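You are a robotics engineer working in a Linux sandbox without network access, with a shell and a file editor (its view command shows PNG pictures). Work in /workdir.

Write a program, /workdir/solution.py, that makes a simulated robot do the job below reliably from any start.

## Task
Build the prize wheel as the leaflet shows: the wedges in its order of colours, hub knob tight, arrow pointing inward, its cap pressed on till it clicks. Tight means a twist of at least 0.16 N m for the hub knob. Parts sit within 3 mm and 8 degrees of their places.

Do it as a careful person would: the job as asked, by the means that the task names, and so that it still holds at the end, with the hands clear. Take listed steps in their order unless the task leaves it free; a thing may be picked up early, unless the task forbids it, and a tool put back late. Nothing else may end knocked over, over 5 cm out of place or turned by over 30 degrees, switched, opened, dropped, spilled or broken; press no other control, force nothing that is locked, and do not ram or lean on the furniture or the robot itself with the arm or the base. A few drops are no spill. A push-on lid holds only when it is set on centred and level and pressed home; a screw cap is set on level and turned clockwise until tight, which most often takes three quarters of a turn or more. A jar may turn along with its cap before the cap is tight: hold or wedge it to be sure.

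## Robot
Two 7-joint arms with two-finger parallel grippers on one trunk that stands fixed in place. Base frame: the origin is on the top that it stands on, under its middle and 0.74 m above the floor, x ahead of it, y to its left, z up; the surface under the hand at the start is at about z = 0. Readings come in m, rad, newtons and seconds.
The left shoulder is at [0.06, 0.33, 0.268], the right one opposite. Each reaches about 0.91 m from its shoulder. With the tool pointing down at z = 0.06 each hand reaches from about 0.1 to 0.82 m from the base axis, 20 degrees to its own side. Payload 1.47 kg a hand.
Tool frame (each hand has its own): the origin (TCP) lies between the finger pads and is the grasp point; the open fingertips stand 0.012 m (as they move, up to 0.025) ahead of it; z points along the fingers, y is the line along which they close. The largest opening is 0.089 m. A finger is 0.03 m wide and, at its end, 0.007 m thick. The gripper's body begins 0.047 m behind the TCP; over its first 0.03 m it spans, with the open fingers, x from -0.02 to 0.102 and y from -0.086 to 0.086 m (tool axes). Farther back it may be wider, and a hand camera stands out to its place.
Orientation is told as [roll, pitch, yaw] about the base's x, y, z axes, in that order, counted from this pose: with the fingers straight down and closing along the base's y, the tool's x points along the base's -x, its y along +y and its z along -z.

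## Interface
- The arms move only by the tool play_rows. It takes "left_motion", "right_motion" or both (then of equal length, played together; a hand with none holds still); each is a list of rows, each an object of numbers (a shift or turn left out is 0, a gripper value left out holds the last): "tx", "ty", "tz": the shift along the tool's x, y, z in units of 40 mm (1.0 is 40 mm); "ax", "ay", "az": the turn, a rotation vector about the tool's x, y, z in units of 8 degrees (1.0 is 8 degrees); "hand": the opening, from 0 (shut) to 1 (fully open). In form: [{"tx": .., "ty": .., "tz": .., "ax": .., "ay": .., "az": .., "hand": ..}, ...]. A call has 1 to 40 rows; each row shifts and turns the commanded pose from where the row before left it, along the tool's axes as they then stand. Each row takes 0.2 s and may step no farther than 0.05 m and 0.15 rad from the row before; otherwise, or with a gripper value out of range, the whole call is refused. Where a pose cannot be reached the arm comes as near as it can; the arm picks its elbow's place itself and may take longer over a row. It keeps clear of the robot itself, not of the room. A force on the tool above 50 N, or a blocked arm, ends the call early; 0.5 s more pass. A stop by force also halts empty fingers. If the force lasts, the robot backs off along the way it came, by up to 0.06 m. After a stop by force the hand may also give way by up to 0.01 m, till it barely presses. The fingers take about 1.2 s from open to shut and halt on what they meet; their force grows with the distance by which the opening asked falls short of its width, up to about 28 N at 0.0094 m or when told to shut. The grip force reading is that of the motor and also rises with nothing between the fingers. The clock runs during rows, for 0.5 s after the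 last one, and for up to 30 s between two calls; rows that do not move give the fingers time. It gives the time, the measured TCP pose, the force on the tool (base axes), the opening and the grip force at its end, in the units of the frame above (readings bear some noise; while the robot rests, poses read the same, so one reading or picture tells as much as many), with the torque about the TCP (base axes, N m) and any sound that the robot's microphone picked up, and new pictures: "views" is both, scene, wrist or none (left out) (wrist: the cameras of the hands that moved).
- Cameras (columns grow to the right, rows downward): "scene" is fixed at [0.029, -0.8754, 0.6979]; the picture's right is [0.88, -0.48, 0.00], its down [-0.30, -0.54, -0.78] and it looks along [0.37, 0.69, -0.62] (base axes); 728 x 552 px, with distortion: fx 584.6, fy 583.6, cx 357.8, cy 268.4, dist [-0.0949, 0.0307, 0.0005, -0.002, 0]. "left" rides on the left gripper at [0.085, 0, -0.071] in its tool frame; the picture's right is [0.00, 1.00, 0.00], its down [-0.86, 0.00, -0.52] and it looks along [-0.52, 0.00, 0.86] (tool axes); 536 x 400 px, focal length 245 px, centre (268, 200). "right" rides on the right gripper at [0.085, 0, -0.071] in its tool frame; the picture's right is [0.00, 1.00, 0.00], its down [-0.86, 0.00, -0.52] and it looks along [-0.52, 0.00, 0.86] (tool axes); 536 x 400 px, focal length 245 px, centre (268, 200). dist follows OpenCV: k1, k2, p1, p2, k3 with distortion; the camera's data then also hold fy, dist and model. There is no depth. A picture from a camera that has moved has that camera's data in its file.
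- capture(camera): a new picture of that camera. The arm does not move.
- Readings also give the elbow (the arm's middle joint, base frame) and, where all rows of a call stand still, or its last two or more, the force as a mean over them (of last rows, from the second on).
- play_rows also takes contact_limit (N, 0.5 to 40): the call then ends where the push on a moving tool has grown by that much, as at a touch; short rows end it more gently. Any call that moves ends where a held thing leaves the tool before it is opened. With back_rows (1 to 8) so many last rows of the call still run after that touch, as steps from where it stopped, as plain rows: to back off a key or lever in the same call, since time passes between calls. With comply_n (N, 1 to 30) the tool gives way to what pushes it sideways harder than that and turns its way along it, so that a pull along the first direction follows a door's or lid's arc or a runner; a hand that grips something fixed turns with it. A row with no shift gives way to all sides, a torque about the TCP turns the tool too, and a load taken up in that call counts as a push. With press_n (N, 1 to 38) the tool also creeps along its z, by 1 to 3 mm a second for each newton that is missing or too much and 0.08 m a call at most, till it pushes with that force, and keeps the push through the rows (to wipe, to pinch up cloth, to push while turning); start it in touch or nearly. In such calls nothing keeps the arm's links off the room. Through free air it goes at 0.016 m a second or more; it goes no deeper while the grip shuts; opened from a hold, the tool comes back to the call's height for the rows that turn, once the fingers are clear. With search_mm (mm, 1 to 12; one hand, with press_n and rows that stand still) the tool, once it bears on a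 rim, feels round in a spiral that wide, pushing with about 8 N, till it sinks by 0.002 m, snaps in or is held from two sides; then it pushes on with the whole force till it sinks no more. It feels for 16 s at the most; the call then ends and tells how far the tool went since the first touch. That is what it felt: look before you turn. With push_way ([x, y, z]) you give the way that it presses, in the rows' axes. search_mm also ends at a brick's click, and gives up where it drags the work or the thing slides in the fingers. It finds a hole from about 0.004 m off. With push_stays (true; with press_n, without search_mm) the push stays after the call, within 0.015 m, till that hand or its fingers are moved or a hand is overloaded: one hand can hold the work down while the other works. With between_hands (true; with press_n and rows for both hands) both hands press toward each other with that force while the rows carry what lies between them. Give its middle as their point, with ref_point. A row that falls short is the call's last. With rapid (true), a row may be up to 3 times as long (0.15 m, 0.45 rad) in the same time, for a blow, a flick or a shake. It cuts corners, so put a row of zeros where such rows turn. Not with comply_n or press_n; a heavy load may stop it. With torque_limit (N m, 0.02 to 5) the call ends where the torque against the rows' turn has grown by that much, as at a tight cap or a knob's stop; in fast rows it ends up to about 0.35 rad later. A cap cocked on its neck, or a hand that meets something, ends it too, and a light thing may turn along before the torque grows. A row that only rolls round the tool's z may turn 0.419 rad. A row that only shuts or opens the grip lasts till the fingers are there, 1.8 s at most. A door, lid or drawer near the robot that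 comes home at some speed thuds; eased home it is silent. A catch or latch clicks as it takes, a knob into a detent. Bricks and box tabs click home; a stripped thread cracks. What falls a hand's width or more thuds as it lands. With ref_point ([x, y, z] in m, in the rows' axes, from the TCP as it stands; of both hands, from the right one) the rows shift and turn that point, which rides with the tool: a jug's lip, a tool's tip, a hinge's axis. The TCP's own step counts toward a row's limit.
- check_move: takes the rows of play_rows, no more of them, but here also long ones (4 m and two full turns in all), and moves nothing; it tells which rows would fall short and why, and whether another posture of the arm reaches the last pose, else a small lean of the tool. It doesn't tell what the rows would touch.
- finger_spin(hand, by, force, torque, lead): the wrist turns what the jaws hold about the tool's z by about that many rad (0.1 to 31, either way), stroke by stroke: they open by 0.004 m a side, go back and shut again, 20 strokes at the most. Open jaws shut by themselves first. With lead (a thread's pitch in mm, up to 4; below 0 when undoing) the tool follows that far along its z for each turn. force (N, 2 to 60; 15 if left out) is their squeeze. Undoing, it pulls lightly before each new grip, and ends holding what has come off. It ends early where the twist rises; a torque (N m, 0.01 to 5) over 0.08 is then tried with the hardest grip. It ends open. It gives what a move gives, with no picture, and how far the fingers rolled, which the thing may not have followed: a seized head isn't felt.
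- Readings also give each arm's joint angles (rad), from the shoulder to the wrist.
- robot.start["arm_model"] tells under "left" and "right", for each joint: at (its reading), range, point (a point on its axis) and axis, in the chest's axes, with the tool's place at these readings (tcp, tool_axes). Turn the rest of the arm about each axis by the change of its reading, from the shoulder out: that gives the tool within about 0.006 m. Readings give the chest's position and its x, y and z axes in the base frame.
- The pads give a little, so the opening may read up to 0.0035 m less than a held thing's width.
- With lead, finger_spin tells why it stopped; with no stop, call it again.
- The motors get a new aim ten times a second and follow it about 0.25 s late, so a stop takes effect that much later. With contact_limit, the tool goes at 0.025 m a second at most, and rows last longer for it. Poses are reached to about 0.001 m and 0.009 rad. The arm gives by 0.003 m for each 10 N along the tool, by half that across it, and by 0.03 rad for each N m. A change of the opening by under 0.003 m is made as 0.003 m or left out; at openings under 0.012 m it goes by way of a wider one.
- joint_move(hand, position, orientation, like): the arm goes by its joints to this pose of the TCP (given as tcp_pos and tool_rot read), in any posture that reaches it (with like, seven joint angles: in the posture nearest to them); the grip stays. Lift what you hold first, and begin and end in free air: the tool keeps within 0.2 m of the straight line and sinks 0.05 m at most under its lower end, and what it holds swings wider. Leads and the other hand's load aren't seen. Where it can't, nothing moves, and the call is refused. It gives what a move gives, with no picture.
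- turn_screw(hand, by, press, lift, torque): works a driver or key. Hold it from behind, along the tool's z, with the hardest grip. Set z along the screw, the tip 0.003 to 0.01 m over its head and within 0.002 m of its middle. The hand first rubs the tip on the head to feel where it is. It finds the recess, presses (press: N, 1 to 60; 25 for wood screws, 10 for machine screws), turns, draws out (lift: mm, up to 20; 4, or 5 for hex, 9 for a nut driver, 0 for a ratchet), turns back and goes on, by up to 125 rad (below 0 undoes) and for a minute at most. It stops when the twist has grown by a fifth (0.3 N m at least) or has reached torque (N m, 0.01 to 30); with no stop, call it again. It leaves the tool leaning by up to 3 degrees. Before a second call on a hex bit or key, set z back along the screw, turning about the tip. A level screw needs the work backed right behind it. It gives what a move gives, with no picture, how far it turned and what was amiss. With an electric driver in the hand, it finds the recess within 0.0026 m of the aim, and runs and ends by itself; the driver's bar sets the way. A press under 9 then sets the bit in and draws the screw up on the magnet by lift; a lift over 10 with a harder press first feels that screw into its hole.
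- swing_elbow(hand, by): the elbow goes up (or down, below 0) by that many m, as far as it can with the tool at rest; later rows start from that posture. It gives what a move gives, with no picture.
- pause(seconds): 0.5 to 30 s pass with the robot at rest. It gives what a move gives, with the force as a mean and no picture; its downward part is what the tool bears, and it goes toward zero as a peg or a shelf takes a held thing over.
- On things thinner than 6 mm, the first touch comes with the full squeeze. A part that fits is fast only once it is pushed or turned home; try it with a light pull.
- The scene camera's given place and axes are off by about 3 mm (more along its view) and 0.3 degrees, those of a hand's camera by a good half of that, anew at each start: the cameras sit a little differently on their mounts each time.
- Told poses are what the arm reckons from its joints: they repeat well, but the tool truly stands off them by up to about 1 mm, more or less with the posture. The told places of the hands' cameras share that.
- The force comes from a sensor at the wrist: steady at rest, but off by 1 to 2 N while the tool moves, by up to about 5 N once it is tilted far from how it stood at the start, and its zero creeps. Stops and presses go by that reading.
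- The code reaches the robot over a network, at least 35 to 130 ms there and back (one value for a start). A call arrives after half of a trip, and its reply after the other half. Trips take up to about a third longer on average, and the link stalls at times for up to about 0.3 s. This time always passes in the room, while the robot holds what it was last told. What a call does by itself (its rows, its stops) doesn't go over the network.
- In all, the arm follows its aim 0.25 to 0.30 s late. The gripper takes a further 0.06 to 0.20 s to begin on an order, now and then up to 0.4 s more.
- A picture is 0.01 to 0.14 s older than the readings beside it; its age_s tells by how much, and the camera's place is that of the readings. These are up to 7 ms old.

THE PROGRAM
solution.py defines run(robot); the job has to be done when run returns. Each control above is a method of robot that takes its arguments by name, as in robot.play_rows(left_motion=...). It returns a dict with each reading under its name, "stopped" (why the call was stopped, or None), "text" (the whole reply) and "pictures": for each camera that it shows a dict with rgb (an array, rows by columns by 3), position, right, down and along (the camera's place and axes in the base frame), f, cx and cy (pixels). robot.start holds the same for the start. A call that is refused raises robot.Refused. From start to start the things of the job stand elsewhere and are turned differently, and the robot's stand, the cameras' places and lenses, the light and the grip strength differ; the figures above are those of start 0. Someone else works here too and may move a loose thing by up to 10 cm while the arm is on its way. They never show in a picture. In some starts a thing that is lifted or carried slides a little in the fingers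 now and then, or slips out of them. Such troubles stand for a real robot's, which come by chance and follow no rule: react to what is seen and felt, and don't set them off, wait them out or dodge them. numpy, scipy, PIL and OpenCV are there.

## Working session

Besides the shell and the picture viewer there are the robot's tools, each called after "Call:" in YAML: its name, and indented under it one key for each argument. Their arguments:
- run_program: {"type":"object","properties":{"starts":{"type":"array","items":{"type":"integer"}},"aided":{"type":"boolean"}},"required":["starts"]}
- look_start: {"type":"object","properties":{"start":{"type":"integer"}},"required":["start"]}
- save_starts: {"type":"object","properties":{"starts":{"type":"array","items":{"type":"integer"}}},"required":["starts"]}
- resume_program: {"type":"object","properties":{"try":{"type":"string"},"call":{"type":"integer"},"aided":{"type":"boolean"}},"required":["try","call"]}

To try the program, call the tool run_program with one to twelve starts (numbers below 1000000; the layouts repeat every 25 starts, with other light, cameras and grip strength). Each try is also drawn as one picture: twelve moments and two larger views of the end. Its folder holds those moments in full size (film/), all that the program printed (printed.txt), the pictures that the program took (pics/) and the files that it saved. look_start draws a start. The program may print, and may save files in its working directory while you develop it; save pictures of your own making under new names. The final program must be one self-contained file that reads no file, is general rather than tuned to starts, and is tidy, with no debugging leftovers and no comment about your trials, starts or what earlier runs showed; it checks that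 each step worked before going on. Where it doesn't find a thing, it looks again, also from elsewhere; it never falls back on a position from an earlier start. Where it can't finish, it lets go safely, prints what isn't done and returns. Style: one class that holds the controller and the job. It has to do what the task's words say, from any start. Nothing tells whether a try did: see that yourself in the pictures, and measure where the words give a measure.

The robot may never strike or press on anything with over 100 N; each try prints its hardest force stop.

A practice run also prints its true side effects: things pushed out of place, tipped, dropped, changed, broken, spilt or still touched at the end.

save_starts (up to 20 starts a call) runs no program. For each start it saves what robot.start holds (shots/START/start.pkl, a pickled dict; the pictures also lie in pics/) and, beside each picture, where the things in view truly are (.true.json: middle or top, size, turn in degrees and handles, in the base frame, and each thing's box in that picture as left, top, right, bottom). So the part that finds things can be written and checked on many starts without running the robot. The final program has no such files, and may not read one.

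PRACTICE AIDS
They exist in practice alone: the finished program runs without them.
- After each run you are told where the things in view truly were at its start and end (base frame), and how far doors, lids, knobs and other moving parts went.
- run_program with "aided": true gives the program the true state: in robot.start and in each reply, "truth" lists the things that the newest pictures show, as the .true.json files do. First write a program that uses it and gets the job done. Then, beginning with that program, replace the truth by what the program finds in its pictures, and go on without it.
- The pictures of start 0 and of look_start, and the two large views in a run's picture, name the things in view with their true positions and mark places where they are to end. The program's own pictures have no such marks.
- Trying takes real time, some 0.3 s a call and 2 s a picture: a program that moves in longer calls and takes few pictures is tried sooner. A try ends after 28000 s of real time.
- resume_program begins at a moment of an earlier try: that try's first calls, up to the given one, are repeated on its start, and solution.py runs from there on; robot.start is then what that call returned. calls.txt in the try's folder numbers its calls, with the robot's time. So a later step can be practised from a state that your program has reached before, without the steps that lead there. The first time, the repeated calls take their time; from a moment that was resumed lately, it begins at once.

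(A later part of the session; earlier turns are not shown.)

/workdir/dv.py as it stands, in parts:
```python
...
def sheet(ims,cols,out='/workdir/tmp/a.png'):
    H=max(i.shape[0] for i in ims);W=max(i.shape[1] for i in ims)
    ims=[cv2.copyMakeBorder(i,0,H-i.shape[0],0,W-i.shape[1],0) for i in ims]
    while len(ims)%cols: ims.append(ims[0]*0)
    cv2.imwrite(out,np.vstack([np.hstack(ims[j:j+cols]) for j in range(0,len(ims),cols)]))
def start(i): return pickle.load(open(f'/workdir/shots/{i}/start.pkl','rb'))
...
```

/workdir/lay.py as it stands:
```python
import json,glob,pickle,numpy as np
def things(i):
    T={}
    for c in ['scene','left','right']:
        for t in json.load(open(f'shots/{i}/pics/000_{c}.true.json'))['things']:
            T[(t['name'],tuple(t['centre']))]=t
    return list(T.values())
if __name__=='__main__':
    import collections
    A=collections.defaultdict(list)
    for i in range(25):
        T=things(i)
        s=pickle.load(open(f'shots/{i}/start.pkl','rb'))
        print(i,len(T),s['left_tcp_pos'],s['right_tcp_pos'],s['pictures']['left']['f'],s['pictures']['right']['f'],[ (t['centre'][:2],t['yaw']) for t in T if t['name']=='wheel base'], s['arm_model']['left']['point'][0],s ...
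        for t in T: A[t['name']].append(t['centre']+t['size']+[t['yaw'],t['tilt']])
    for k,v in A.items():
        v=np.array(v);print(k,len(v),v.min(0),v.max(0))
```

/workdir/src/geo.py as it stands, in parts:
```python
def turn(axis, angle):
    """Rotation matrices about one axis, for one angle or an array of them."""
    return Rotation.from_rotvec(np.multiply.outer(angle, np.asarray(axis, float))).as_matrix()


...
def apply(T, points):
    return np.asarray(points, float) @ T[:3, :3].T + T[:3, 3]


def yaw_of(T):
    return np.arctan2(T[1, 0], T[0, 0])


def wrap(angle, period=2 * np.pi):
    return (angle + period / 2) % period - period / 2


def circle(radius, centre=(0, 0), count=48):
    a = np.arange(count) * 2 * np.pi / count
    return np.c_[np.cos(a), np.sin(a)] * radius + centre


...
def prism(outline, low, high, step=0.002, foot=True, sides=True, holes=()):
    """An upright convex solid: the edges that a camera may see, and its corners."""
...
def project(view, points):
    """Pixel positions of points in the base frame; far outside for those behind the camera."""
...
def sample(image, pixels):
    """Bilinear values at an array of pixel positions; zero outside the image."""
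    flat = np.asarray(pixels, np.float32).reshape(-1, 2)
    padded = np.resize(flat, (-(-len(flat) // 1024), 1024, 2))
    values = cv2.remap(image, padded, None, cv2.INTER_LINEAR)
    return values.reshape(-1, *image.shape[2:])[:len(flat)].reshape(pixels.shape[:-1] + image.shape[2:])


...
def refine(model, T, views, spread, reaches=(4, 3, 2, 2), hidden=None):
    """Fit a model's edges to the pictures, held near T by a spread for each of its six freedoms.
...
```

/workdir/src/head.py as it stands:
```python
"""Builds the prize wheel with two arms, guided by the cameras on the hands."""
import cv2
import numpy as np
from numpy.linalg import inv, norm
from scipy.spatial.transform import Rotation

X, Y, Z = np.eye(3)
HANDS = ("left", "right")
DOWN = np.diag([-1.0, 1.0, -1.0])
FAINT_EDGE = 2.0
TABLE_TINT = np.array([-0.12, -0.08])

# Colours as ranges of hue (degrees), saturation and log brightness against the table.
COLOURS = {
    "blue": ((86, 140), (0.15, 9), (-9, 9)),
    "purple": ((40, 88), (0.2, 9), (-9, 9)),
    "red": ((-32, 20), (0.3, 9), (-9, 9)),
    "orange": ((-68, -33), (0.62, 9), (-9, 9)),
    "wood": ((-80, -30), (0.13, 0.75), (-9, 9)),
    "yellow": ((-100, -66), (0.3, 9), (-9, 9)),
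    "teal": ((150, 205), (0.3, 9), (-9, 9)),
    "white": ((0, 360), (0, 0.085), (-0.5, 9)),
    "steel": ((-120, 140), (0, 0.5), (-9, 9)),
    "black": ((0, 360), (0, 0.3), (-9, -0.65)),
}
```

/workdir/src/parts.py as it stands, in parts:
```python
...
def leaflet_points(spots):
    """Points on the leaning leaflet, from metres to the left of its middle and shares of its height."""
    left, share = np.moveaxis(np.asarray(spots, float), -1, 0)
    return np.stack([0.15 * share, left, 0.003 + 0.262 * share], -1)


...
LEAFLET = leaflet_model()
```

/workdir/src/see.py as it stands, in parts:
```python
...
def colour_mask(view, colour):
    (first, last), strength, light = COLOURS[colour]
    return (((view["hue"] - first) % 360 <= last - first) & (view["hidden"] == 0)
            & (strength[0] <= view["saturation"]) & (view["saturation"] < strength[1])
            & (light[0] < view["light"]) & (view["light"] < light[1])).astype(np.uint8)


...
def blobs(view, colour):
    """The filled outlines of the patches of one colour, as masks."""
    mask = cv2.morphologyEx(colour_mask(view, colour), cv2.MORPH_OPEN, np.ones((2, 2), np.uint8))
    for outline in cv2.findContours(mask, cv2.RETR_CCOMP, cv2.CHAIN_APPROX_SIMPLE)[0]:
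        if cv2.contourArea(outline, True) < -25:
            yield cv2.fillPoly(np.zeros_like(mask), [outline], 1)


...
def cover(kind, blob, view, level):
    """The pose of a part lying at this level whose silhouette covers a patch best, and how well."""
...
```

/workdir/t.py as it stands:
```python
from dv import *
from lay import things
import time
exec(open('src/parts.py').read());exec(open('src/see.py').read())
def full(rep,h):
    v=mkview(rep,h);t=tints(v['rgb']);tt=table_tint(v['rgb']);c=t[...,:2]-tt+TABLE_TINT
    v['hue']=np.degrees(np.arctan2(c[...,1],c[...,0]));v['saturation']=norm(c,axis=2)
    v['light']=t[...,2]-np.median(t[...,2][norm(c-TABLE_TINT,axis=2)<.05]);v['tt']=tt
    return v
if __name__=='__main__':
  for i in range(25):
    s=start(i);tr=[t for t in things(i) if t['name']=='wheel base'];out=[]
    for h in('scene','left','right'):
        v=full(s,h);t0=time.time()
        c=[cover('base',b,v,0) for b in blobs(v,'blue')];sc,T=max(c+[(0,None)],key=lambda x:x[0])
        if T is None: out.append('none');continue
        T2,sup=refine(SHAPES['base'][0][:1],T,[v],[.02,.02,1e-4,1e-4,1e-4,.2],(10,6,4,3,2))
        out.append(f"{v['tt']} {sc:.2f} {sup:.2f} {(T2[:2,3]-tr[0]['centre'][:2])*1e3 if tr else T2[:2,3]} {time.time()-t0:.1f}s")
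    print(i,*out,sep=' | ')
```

View /workdir/tmp/a.png

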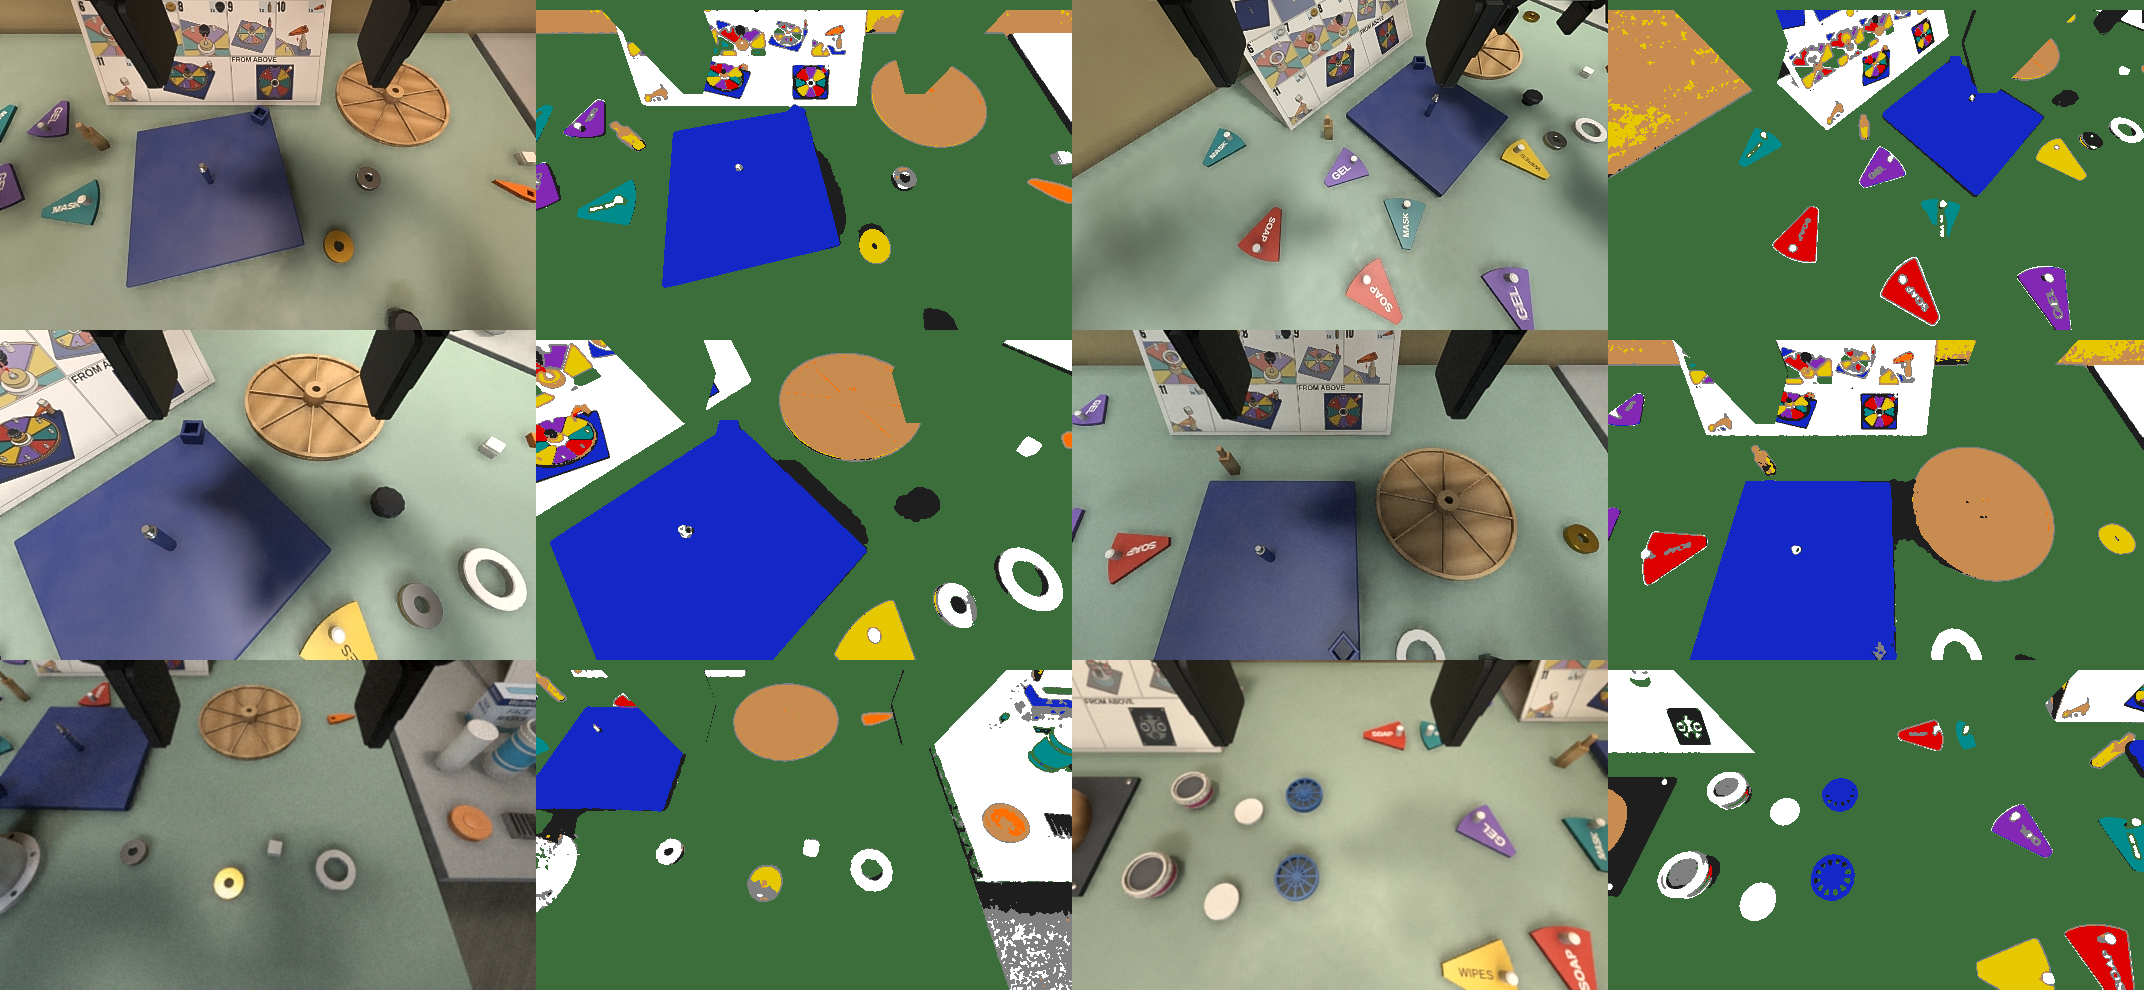

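```bash
cd /workdir && cat > src/leaf.py <<'E'
def leaflet_match(poses, views):
    """How well the leaflet's blank paper, blue prints and surroundings agree with the pictures."""
    blank = [(u, s) for u in (0.195, 0.14, 0.11, -0.025, -0.06, -0.175, -0.195) for s in (0.06, 0.16, 0.26)]
    blank += [(u, 0.95) for u in np.linspace(-0.19, -0.01, 6)] + [(-0.18, 0.38), (-0.19, 0.5), (-0.14, 0.52)]
    printed = [(u - 0.1215, s + 0.155) for u in (-0.025, 0, 0.025) for s in (-0.08, 0, 0.08)]
    printed += [(0.07, 0.13), (0.04, 0.12), (0.04, 0.22), (0.015, 0.17), (0.165, 0.73), (0.08, 0.65)]
    around = [(u, -0.04) for u in np.linspace(-0.2, 0.2, 9)]
    around += [(u, s) for u in (-0.228, 0.228) for s in np.linspace(0.05, 0.95, 7)]
    points = leaflet_points(blank + printed + around)
    points = np.einsum("nij,mj->nmi", poses[:, :3, :3], points) + poses[:, None, :3, 3]
    groups = np.repeat(np.eye(3), [len(blank), len(printed), len(around)], axis=0)
    total, count = 0.0, 4.0
    for view in views:
        layers = np.dstack([colour_mask(view, "white"), colour_mask(view, "print"), 1 - view["hidden"]])
        paper, ink, seen = np.moveaxis(sample(cv2.blur(layers.astype(np.float32), (3, 3)), project(view, points)), -1, 0)
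        total = total + np.c_[paper @ groups[:, 0], ink @ groups[:, 1], (seen - paper) @ groups[:, 2]]
        count = count + seen @ groups
    return np.prod(total / count, axis=1) ** (1 / 3)


def find_leaflet(views, near):
    """The leaflet's pose, facing a place on the table, and how sure that is."""
    grid = np.mgrid[-1.3:1.31:0.06, 0.1:0.42:0.015, -0.2:0.21:0.015].reshape(3, -1).T
    for step in (1, 0.4, 0.15):
        poses = np.tile(np.eye(4), (len(grid), 1, 1))
        poses[:, :3, :3] = turn(Z, grid[:, 0])
        poses[:, :2, 3] = near[:2] + np.einsum("nij,nj->ni", poses[:, :2, :2], grid[:, 1:])
        match = leaflet_match(poses, views)
        best = np.argsort(-match)[:6]
        finer = np.mgrid[-2:3, -2:3, -2:3].reshape(3, -1).T * [0.024, 0.006, 0.006] * step
        grid = (grid[best, None] + finer).reshape(-1, 3)
    T, support = refine(LEAFLET, poses[best[0]], views, [0.01, 0.01, 1e-4, 1e-4, 1e-4, 0.03], (8, 5, 3, 2))
    return T, match[best[0]] * support


E
sed -i 's/    "black": ((0, 360), (0, 0.3), (-9, -0.65)),/    "black": ((0, 360), (0, 0.3), (-9, -0.65)),\n    "print": ((0, 360), (0.2, 9), (-9, 9)),/' src/head.py
cat > t3.py <<'E'
from t import *
exec(open('src/leaf.py').read())
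ims=[];L={}
for i in range(25):
    s=start(i);V=[full(s,h) for h in('left','right')];t0=time.time()
    sc,B=max([cover('base',b,v,0) for v in V for b in blobs(v,'blue')],key=lambda x:x[0])
    T,m=find_leaflet(V,B[:3,3]);L[i]=T
    print(i,T[:2,3],np.degrees(yaw_of(T)).round(1),round(m,2),leaflet_match(T[None],V),apply(inv(T),B[:3,3]),round(time.time()-t0,1))
    v=full(s,'scene');im=v['rgb'][:,:,::-1].copy();cv2.polylines(im,[project(v,apply(T,LEAFLET[0][1][:4])).astype(np.int32)],True,(0,0,255),2);ims.append(cv2.resize(im,None,fx=.45,fy=.45))
sheet(ims,5);pickle.dump(L,open('tmp/leaf.pkl','wb'))
E
python3 t3.py
```

```text
0 [ 0.57 -0.03] -0.3 0.84 [0.82] [-0.16 -0.02 -0.  ] 0.8
1 [ 0.53 -0.37] 0.8 0.75 [0.7] [-0.25 -0.   -0.  ] 0.8
2 [ 0.59 -0.02] -0.1 0.68 [0.81] [-0.17 -0.01 -0.  ] 0.9
3 [0.59 0.08] -0.0 0.74 [0.77] [-0.21  0.01  0.  ] 0.7
4 [0.54 0.08] 0.2 0.58 [0.73] [-0.17 -0.    0.  ] 0.6
5 [0.59 0.08] -0.4 0.58 [0.81] [-0.18 -0.   -0.  ] 0.9
6 [0.59 0.08] 0.1 0.59 [0.73] [-0.18 -0.01  0.  ] 0.7
7 [0.59 0.08] -0.1 0.81 [0.8] [-0.18 -0.01 -0.  ] 0.9
8 [0.59 0.18] 0.1 0.59 [0.79] [-0.15 -0.01 -0.  ] 1.0
9 [0.59 0.18] 0.2 0.8 [0.79] [-0.19  0.    0.  ] 0.8
10 [0.59 0.03] 0.0 0.74 [0.81] [-0.18 -0.01 -0.  ] 0.9
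11 [0.59 0.13] 0.1 0.67 [0.8] [-0.15  0.01  0.  ] 0.8
12 [ 0.59 -0.25] -0.3 0.66 [0.78] [-0.18  0.02  0.  ] 0.8
13 [ 0.59 -0.2 ] 0.8 0.77 [0.72] [-0.19 -0.01 -0.  ] 0.8
14 [ 0.64 -0.09] 44.9 0.79 [0.74] [-0.18 -0.01  0.  ] 0.7
15 [0.59 0.08] 0.1 0.66 [0.8] [-0.19 -0.   -0.  ] 0.6
16 [0.59 0.08] 0.0 0.72 [0.8] [-0.15 -0.01 -0.  ] 0.6
17 [0.59 0.08] 0.3 0.49 [0.81] [-0.22  0.01  0.  ] 0.9
18 [0.59 0.18] -0.0 0.73 [0.79] [-0.17  0.01 -0.  ] 0.9
19 [0.54 0.03] -0.2 0.58 [0.78] [-0.15  0.   -0.  ] 0.7
20 [0.59 0.08] 0.1 0.67 [0.74] [-0.22  0.   -0.  ] 1.0
21 [0.59 0.18] 0.3 0.51 [0.81] [-0.22 -0.02  0.  ] 0.9
22 [ 0.59 -0.02] -0.2 0.69 [0.79] [-0.17 -0.01 -0.  ] 0.8
23 [ 0.59 -0.32] 0.5 0.53 [0.81] [-0.15  0.01 -0.  ] 0.7
24 [ 0.59 -0.02] 0.3 0.53 [0.8] [-0.16  0.03  0.  ] 0.6
```

View /workdir/tmp/a.png

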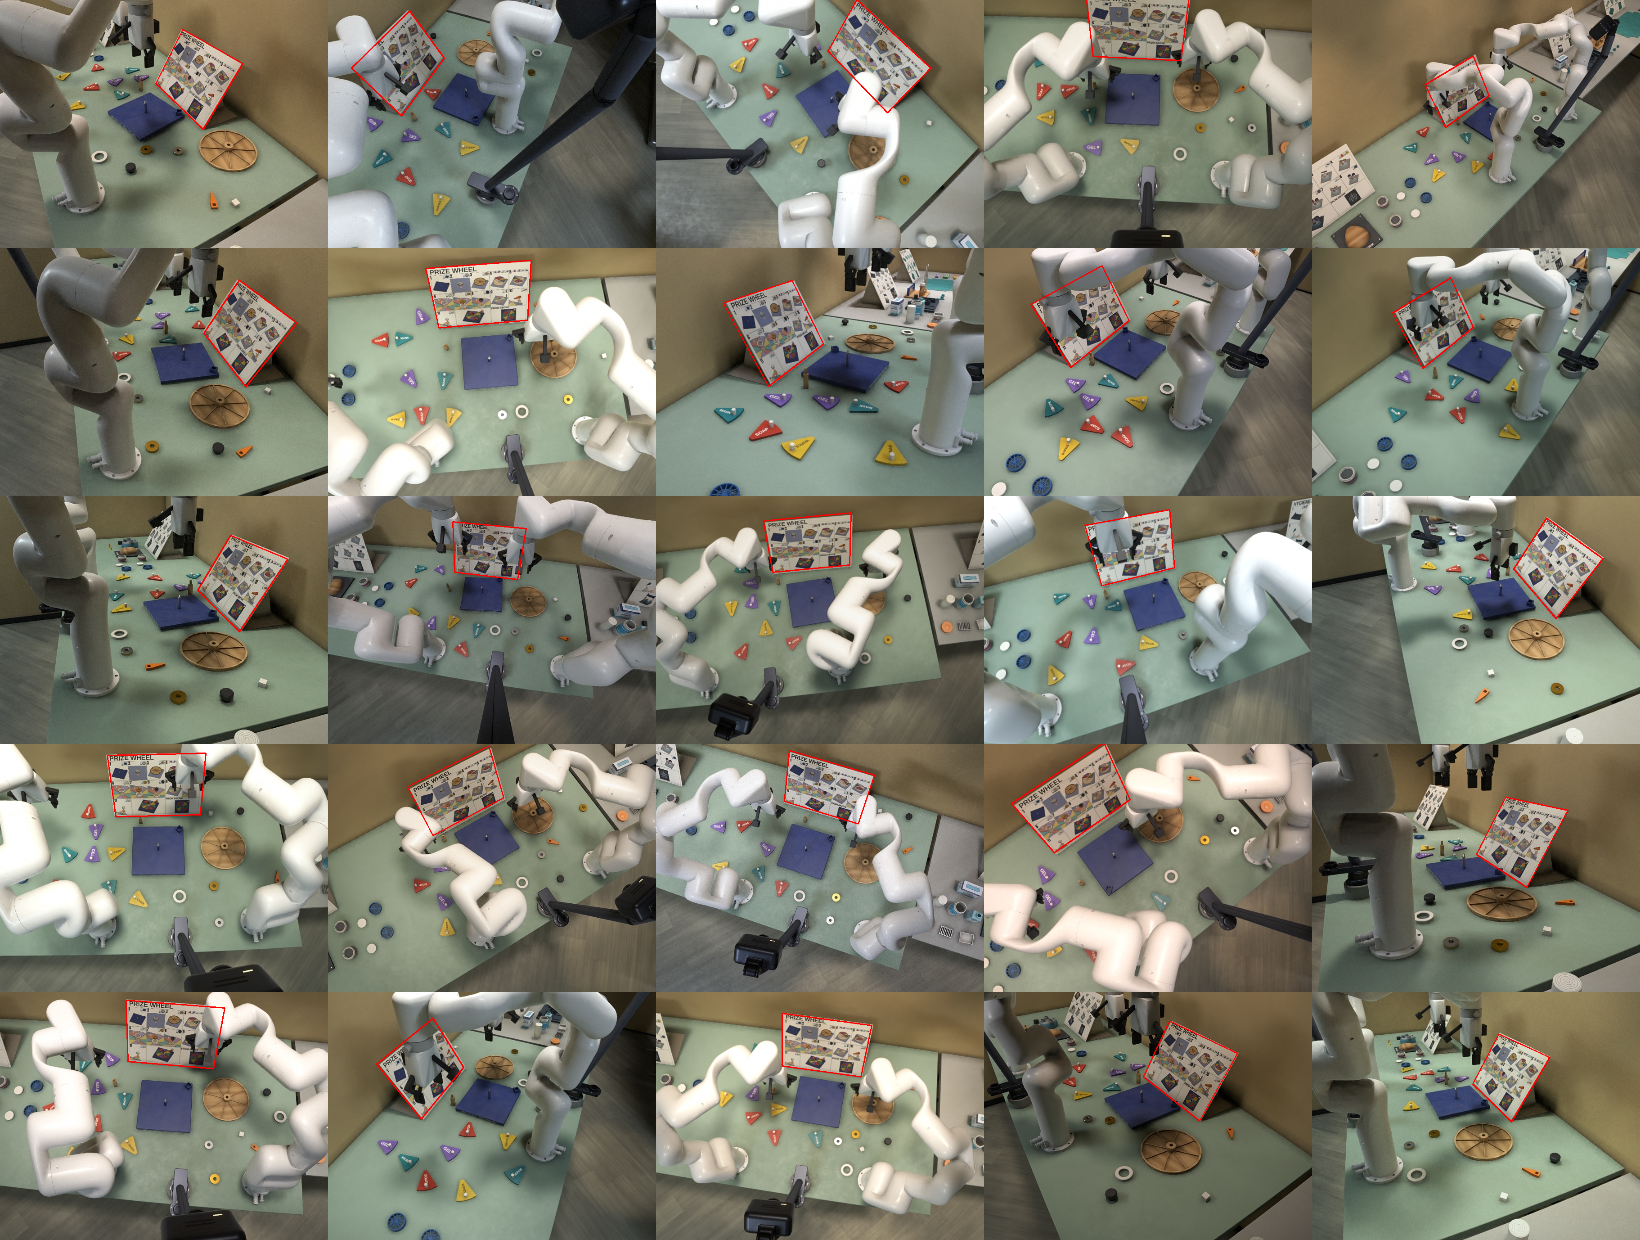

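```bash
cd /workdir && cat > src/kin.py <<'E'
def fingertip(opening):
    """How far the fingertips stand ahead of the TCP at this opening."""
    return np.sqrt(0.055 ** 2 - (opening / 2 - 0.0089) ** 2) - 0.03


def arm_geometry(model, chest):
    """An arm's links as they lie with all its joints at zero."""
    R, shift, points, axes = np.eye(3), np.array(chest, float), [], []
    for axis, point, angle in zip(np.array(model["axis"]), np.array(model["point"]), model["at"]):
        points.append(R @ point + shift)
        axes.append(R @ axis)
        back = turn(axis / norm(axis), -angle)
        shift, R = shift + R @ (point - back @ point), R @ back
    links = np.diff([points[1], points[3], points[4], R @ model["tcp"] + shift], axis=0) * [1, 0, 1]
    return {"shoulder": points[1], "links": links, "sign": np.round(np.sum(axes, 1)),
            "limits": np.array(model["range"])}


def forward(arm, postures):
    """For rows of joint angles: the tool's poses, and balls (centre, radius) that enclose the links."""
    q, (upper, fore, hand) = np.atleast_2d(postures) * arm["sign"], arm["links"]
    A = turn(Z, q[:, 0]) @ turn(Y, q[:, 1]) @ turn(Z, q[:, 2])
    B = A @ turn(Y, q[:, 3])
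    C = B @ turn(Z, q[:, 4]) @ turn(Y, q[:, 5])
    elbow = arm["shoulder"] + A @ upper
    wrist = elbow + B @ fore
    tool = np.tile(np.eye(4), (len(q), 1, 1))
    tool[:, :3, :3], tool[:, :3, 3] = C @ turn(Z, q[:, 6] + np.pi), wrist + C @ hand
    centres = [arm["shoulder"] + A @ (upper * [0, 0, share]) for share in (0.4, 0.7)] + [elbow]
    centres += [elbow + B @ (fore * [1, 0, share]) for share in (0.2, 0.45, 0.7)]
    centres += [wrist, wrist + C @ (hand * X)]
    radii = np.tile([0.075, 0.06, 0.085, 0.055, 0.055, 0.06, 0.06, 0.06], (len(q), 1))
    return tool, np.dstack([np.stack(centres, 1), radii])


def inverse(arm, poses, count=90):
    """Joint angles for these tool poses, for many places of the elbow, and the pose that each is for."""
    upper, fore, hand = arm["links"]
    index = np.repeat(np.arange(len(poses)), count)
    roll = np.tile(np.linspace(0, 2 * np.pi, count, endpoint=False), len(poses))
    x, y, z, tcp = np.moveaxis(poses[index, :3], -1, 0)
    x6 = np.cos(roll)[:, None] * x + np.sin(roll)[:, None] * y
    wrist = tcp - hand[2] * z - hand[0] * x6 - arm["shoulder"]
    with np.errstate(invalid="ignore"):
        q4 = np.arccos((np.sum(wrist ** 2, 1) - upper @ upper - fore @ fore) / (2 * norm(upper) * norm(fore)))
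        q4 += np.arctan2(upper[0], upper[2]) - np.arctan2(fore[0], fore[2])
        across = upper[0] * np.cos(q4) - upper[2] * np.sin(q4) + fore[0]
        along = upper[0] * np.sin(q4) + upper[2] * np.cos(q4) + fore[2]
        a, b = np.sum(wrist * x6, 1), np.sum(wrist * z, 1)
        q6 = np.arctan2(-a, b) - np.arccos(along / np.hypot(a, b))
    z5 = np.cos(q6)[:, None] * z - np.sin(q6)[:, None] * x6
    x5 = np.cross(np.cross(z, x6), z5)
    x4 = (wrist - along[:, None] * z5) / across[:, None]
    y4 = np.cross(z5, x4)
    z3 = np.cos(q4)[:, None] * z5 - np.sin(q4)[:, None] * x4
    q = np.c_[np.arctan2(z3[:, 1], z3[:, 0]), np.arccos(np.clip(z3[:, 2], -1, 1)),
              np.arctan2(y4[:, 2], -np.cross(y4, z3)[:, 2]), q4,
              np.arctan2(np.sum(x5 * y4, 1), np.sum(x5 * x4, 1)), q6, np.pi - roll]
    q = np.vstack([q, q * [1, -1, 1, 1, 1, 1, 1] + [np.pi, 0, np.pi, 0, 0, 0, 0]]) * arm["sign"]
    centre = arm["limits"].mean(1)
    q = wrap(q - centre) + centre
    usable = joint_margin(arm, q).min(1) > 0.06
    return np.tile(index, 2)[usable], q[usable]


def joint_margin(arm, postures):
    return np.minimum(postures - arm["limits"][:, 0], arm["limits"][:, 1] - postures)


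def hand_balls(opening, load=()):
    """Balls in the tool's frame that enclose the hand, its camera, and a part given by its corners."""
    balls = [(0, 0, -0.2, 0.048), (0, 0, -0.15, 0.048), (0, 0, -0.1, 0.045), (-0.04, 0, -0.15, 0.035),
             (0.055, 0, -0.11, 0.025)] + [(0.082, y, -0.069, 0.022) for y in (-0.045, -0.015, 0.015, 0.045)]
    for side in (1, -1):
        tip, y = fingertip(opening), side * opening / 2
        balls += [(0, side * 0.03, -0.075, 0.028), (0, y + side * 0.018, tip - 0.066, 0.022)]
        balls += [(x, y + side * radius, tip - back, radius)
                  for x in (-0.01, 0, 0.01) for back, radius in ((0.004, 0.004), (0.016, 0.005), (0.032, 0.006))]
    return np.array(balls + [(*corner, 0) for corner in load])


def carried(poses, balls):
    """Balls given in the tool's frame, at each of these poses."""
    centres = np.einsum("nij,mj->nmi", poses[:, :3, :3], balls[:, :3]) + poses[:, None, :3, 3]
    return np.dstack([centres, np.tile(balls[:, 3], (len(poses), 1))])


def bounds(corners, T=np.eye(4), slant=-Z):
    """Ten planes that enclose these corners at pose T, as rows of outward normal and offset."""
    normals = np.vstack([np.c_[circle(1, count=8), np.zeros(8)], Z, slant]) @ T[:3, :3].T
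    return np.c_[normals, (apply(T, corners) @ normals.T).max(0)]


def pillar(centre, radius, low, high):
    return prism(circle(radius, centre[:2], 16), low, high, 1)[1]


def gap_to_solids(balls, solids):
    """For each set of balls, its least distance from the solids, each given by its planes."""
    centres, gap = balls[..., :3].reshape(-1, 3).T, np.ones(balls.shape[0] * balls.shape[1])
    for planes in solids:
        gap = np.minimum(gap, (planes[:, :3] @ centres - planes[:, 3:]).max(0))
    return (gap.reshape(balls.shape[:2]) - balls[..., 3]).min(1)


def gap_to_balls(balls, others):
    """For each set of balls, its least distance from the others."""
    distance = norm(balls[:, :, None, :3] - others[..., None, :, :3], axis=-1)
    return (distance - balls[:, :, None, 3] - others[..., None, :, 3]).min((1, 2))


E
cat > t4.py <<'E'
from dv import *
exec(open('src/kin.py').read())
import time
s=start(0)
for h in('left','right'):
    arm=arm_geometry(s['arm_model'][h],s['chest position']);print(arm['links']*1e3,arm['sign'],arm['shoulder'])
    q=np.array(s[h+'_joint angles']);T,b=forward(arm,q);print(T[0],b[0])
    i,Q=inverse(arm,T);print(len(Q),np.abs(Q-q).max(1).min(),np.abs(forward(arm,Q)[0]-T).max(),Q[:,5].min())
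E
python3 t4.py
```

```text
[[ 52.52   0.   292.99]
 [-77.54  -0.   342.43]
 [-76.07  -0.   246.83]] [-1.  1. -1.  1. -1.  1. -1.] [0.06 0.33 0.27]
[[-1.    0.   -0.    0.42]
 [ 0.    1.    0.    0.19]
 [ 0.    0.   -1.    0.29]
 [ 0.    0.    0.    1.  ]] [[0.03 0.35 0.38 0.07]
 [0.01 0.37 0.46 0.06]
 [0.04 0.37 0.56 0.09]
 [0.12 0.33 0.62 0.06]
 [0.19 0.3  0.59 0.06]
 [0.27 0.26 0.57 0.06]
 [0.36 0.22 0.54 0.06]
 [0.42 0.19 0.54 0.06]]
58 0.13250526754432723 1.4900190456468287e-15 1.283042413802637
[[ 52.53  -0.   293.08]
 [-77.46   0.   342.52]
 [-75.94   0.   246.77]] [1. 1. 1. 1. 1. 1. 1.] [ 0.06 -0.33  0.27]
[[-1.    0.    0.    0.37]
 [ 0.    1.    0.   -0.14]
 [-0.    0.   -1.    0.32]
 [ 0.    0.    0.    1.  ]] [[ 0.04 -0.37  0.37  0.07]
 [ 0.02 -0.41  0.45  0.06]
 [ 0.04 -0.41  0.55  0.09]
 [ 0.11 -0.37  0.62  0.06]
 [ 0.17 -0.31  0.6   0.06]
 [ 0.24 -0.25  0.59  0.06]
 [ 0.31 -0.19  0.57  0.06]
 [ 0.37 -0.14  0.57  0.06]]
70 0.0892961084813384 2.1957262397176436e-15 1.3752401348800727
```

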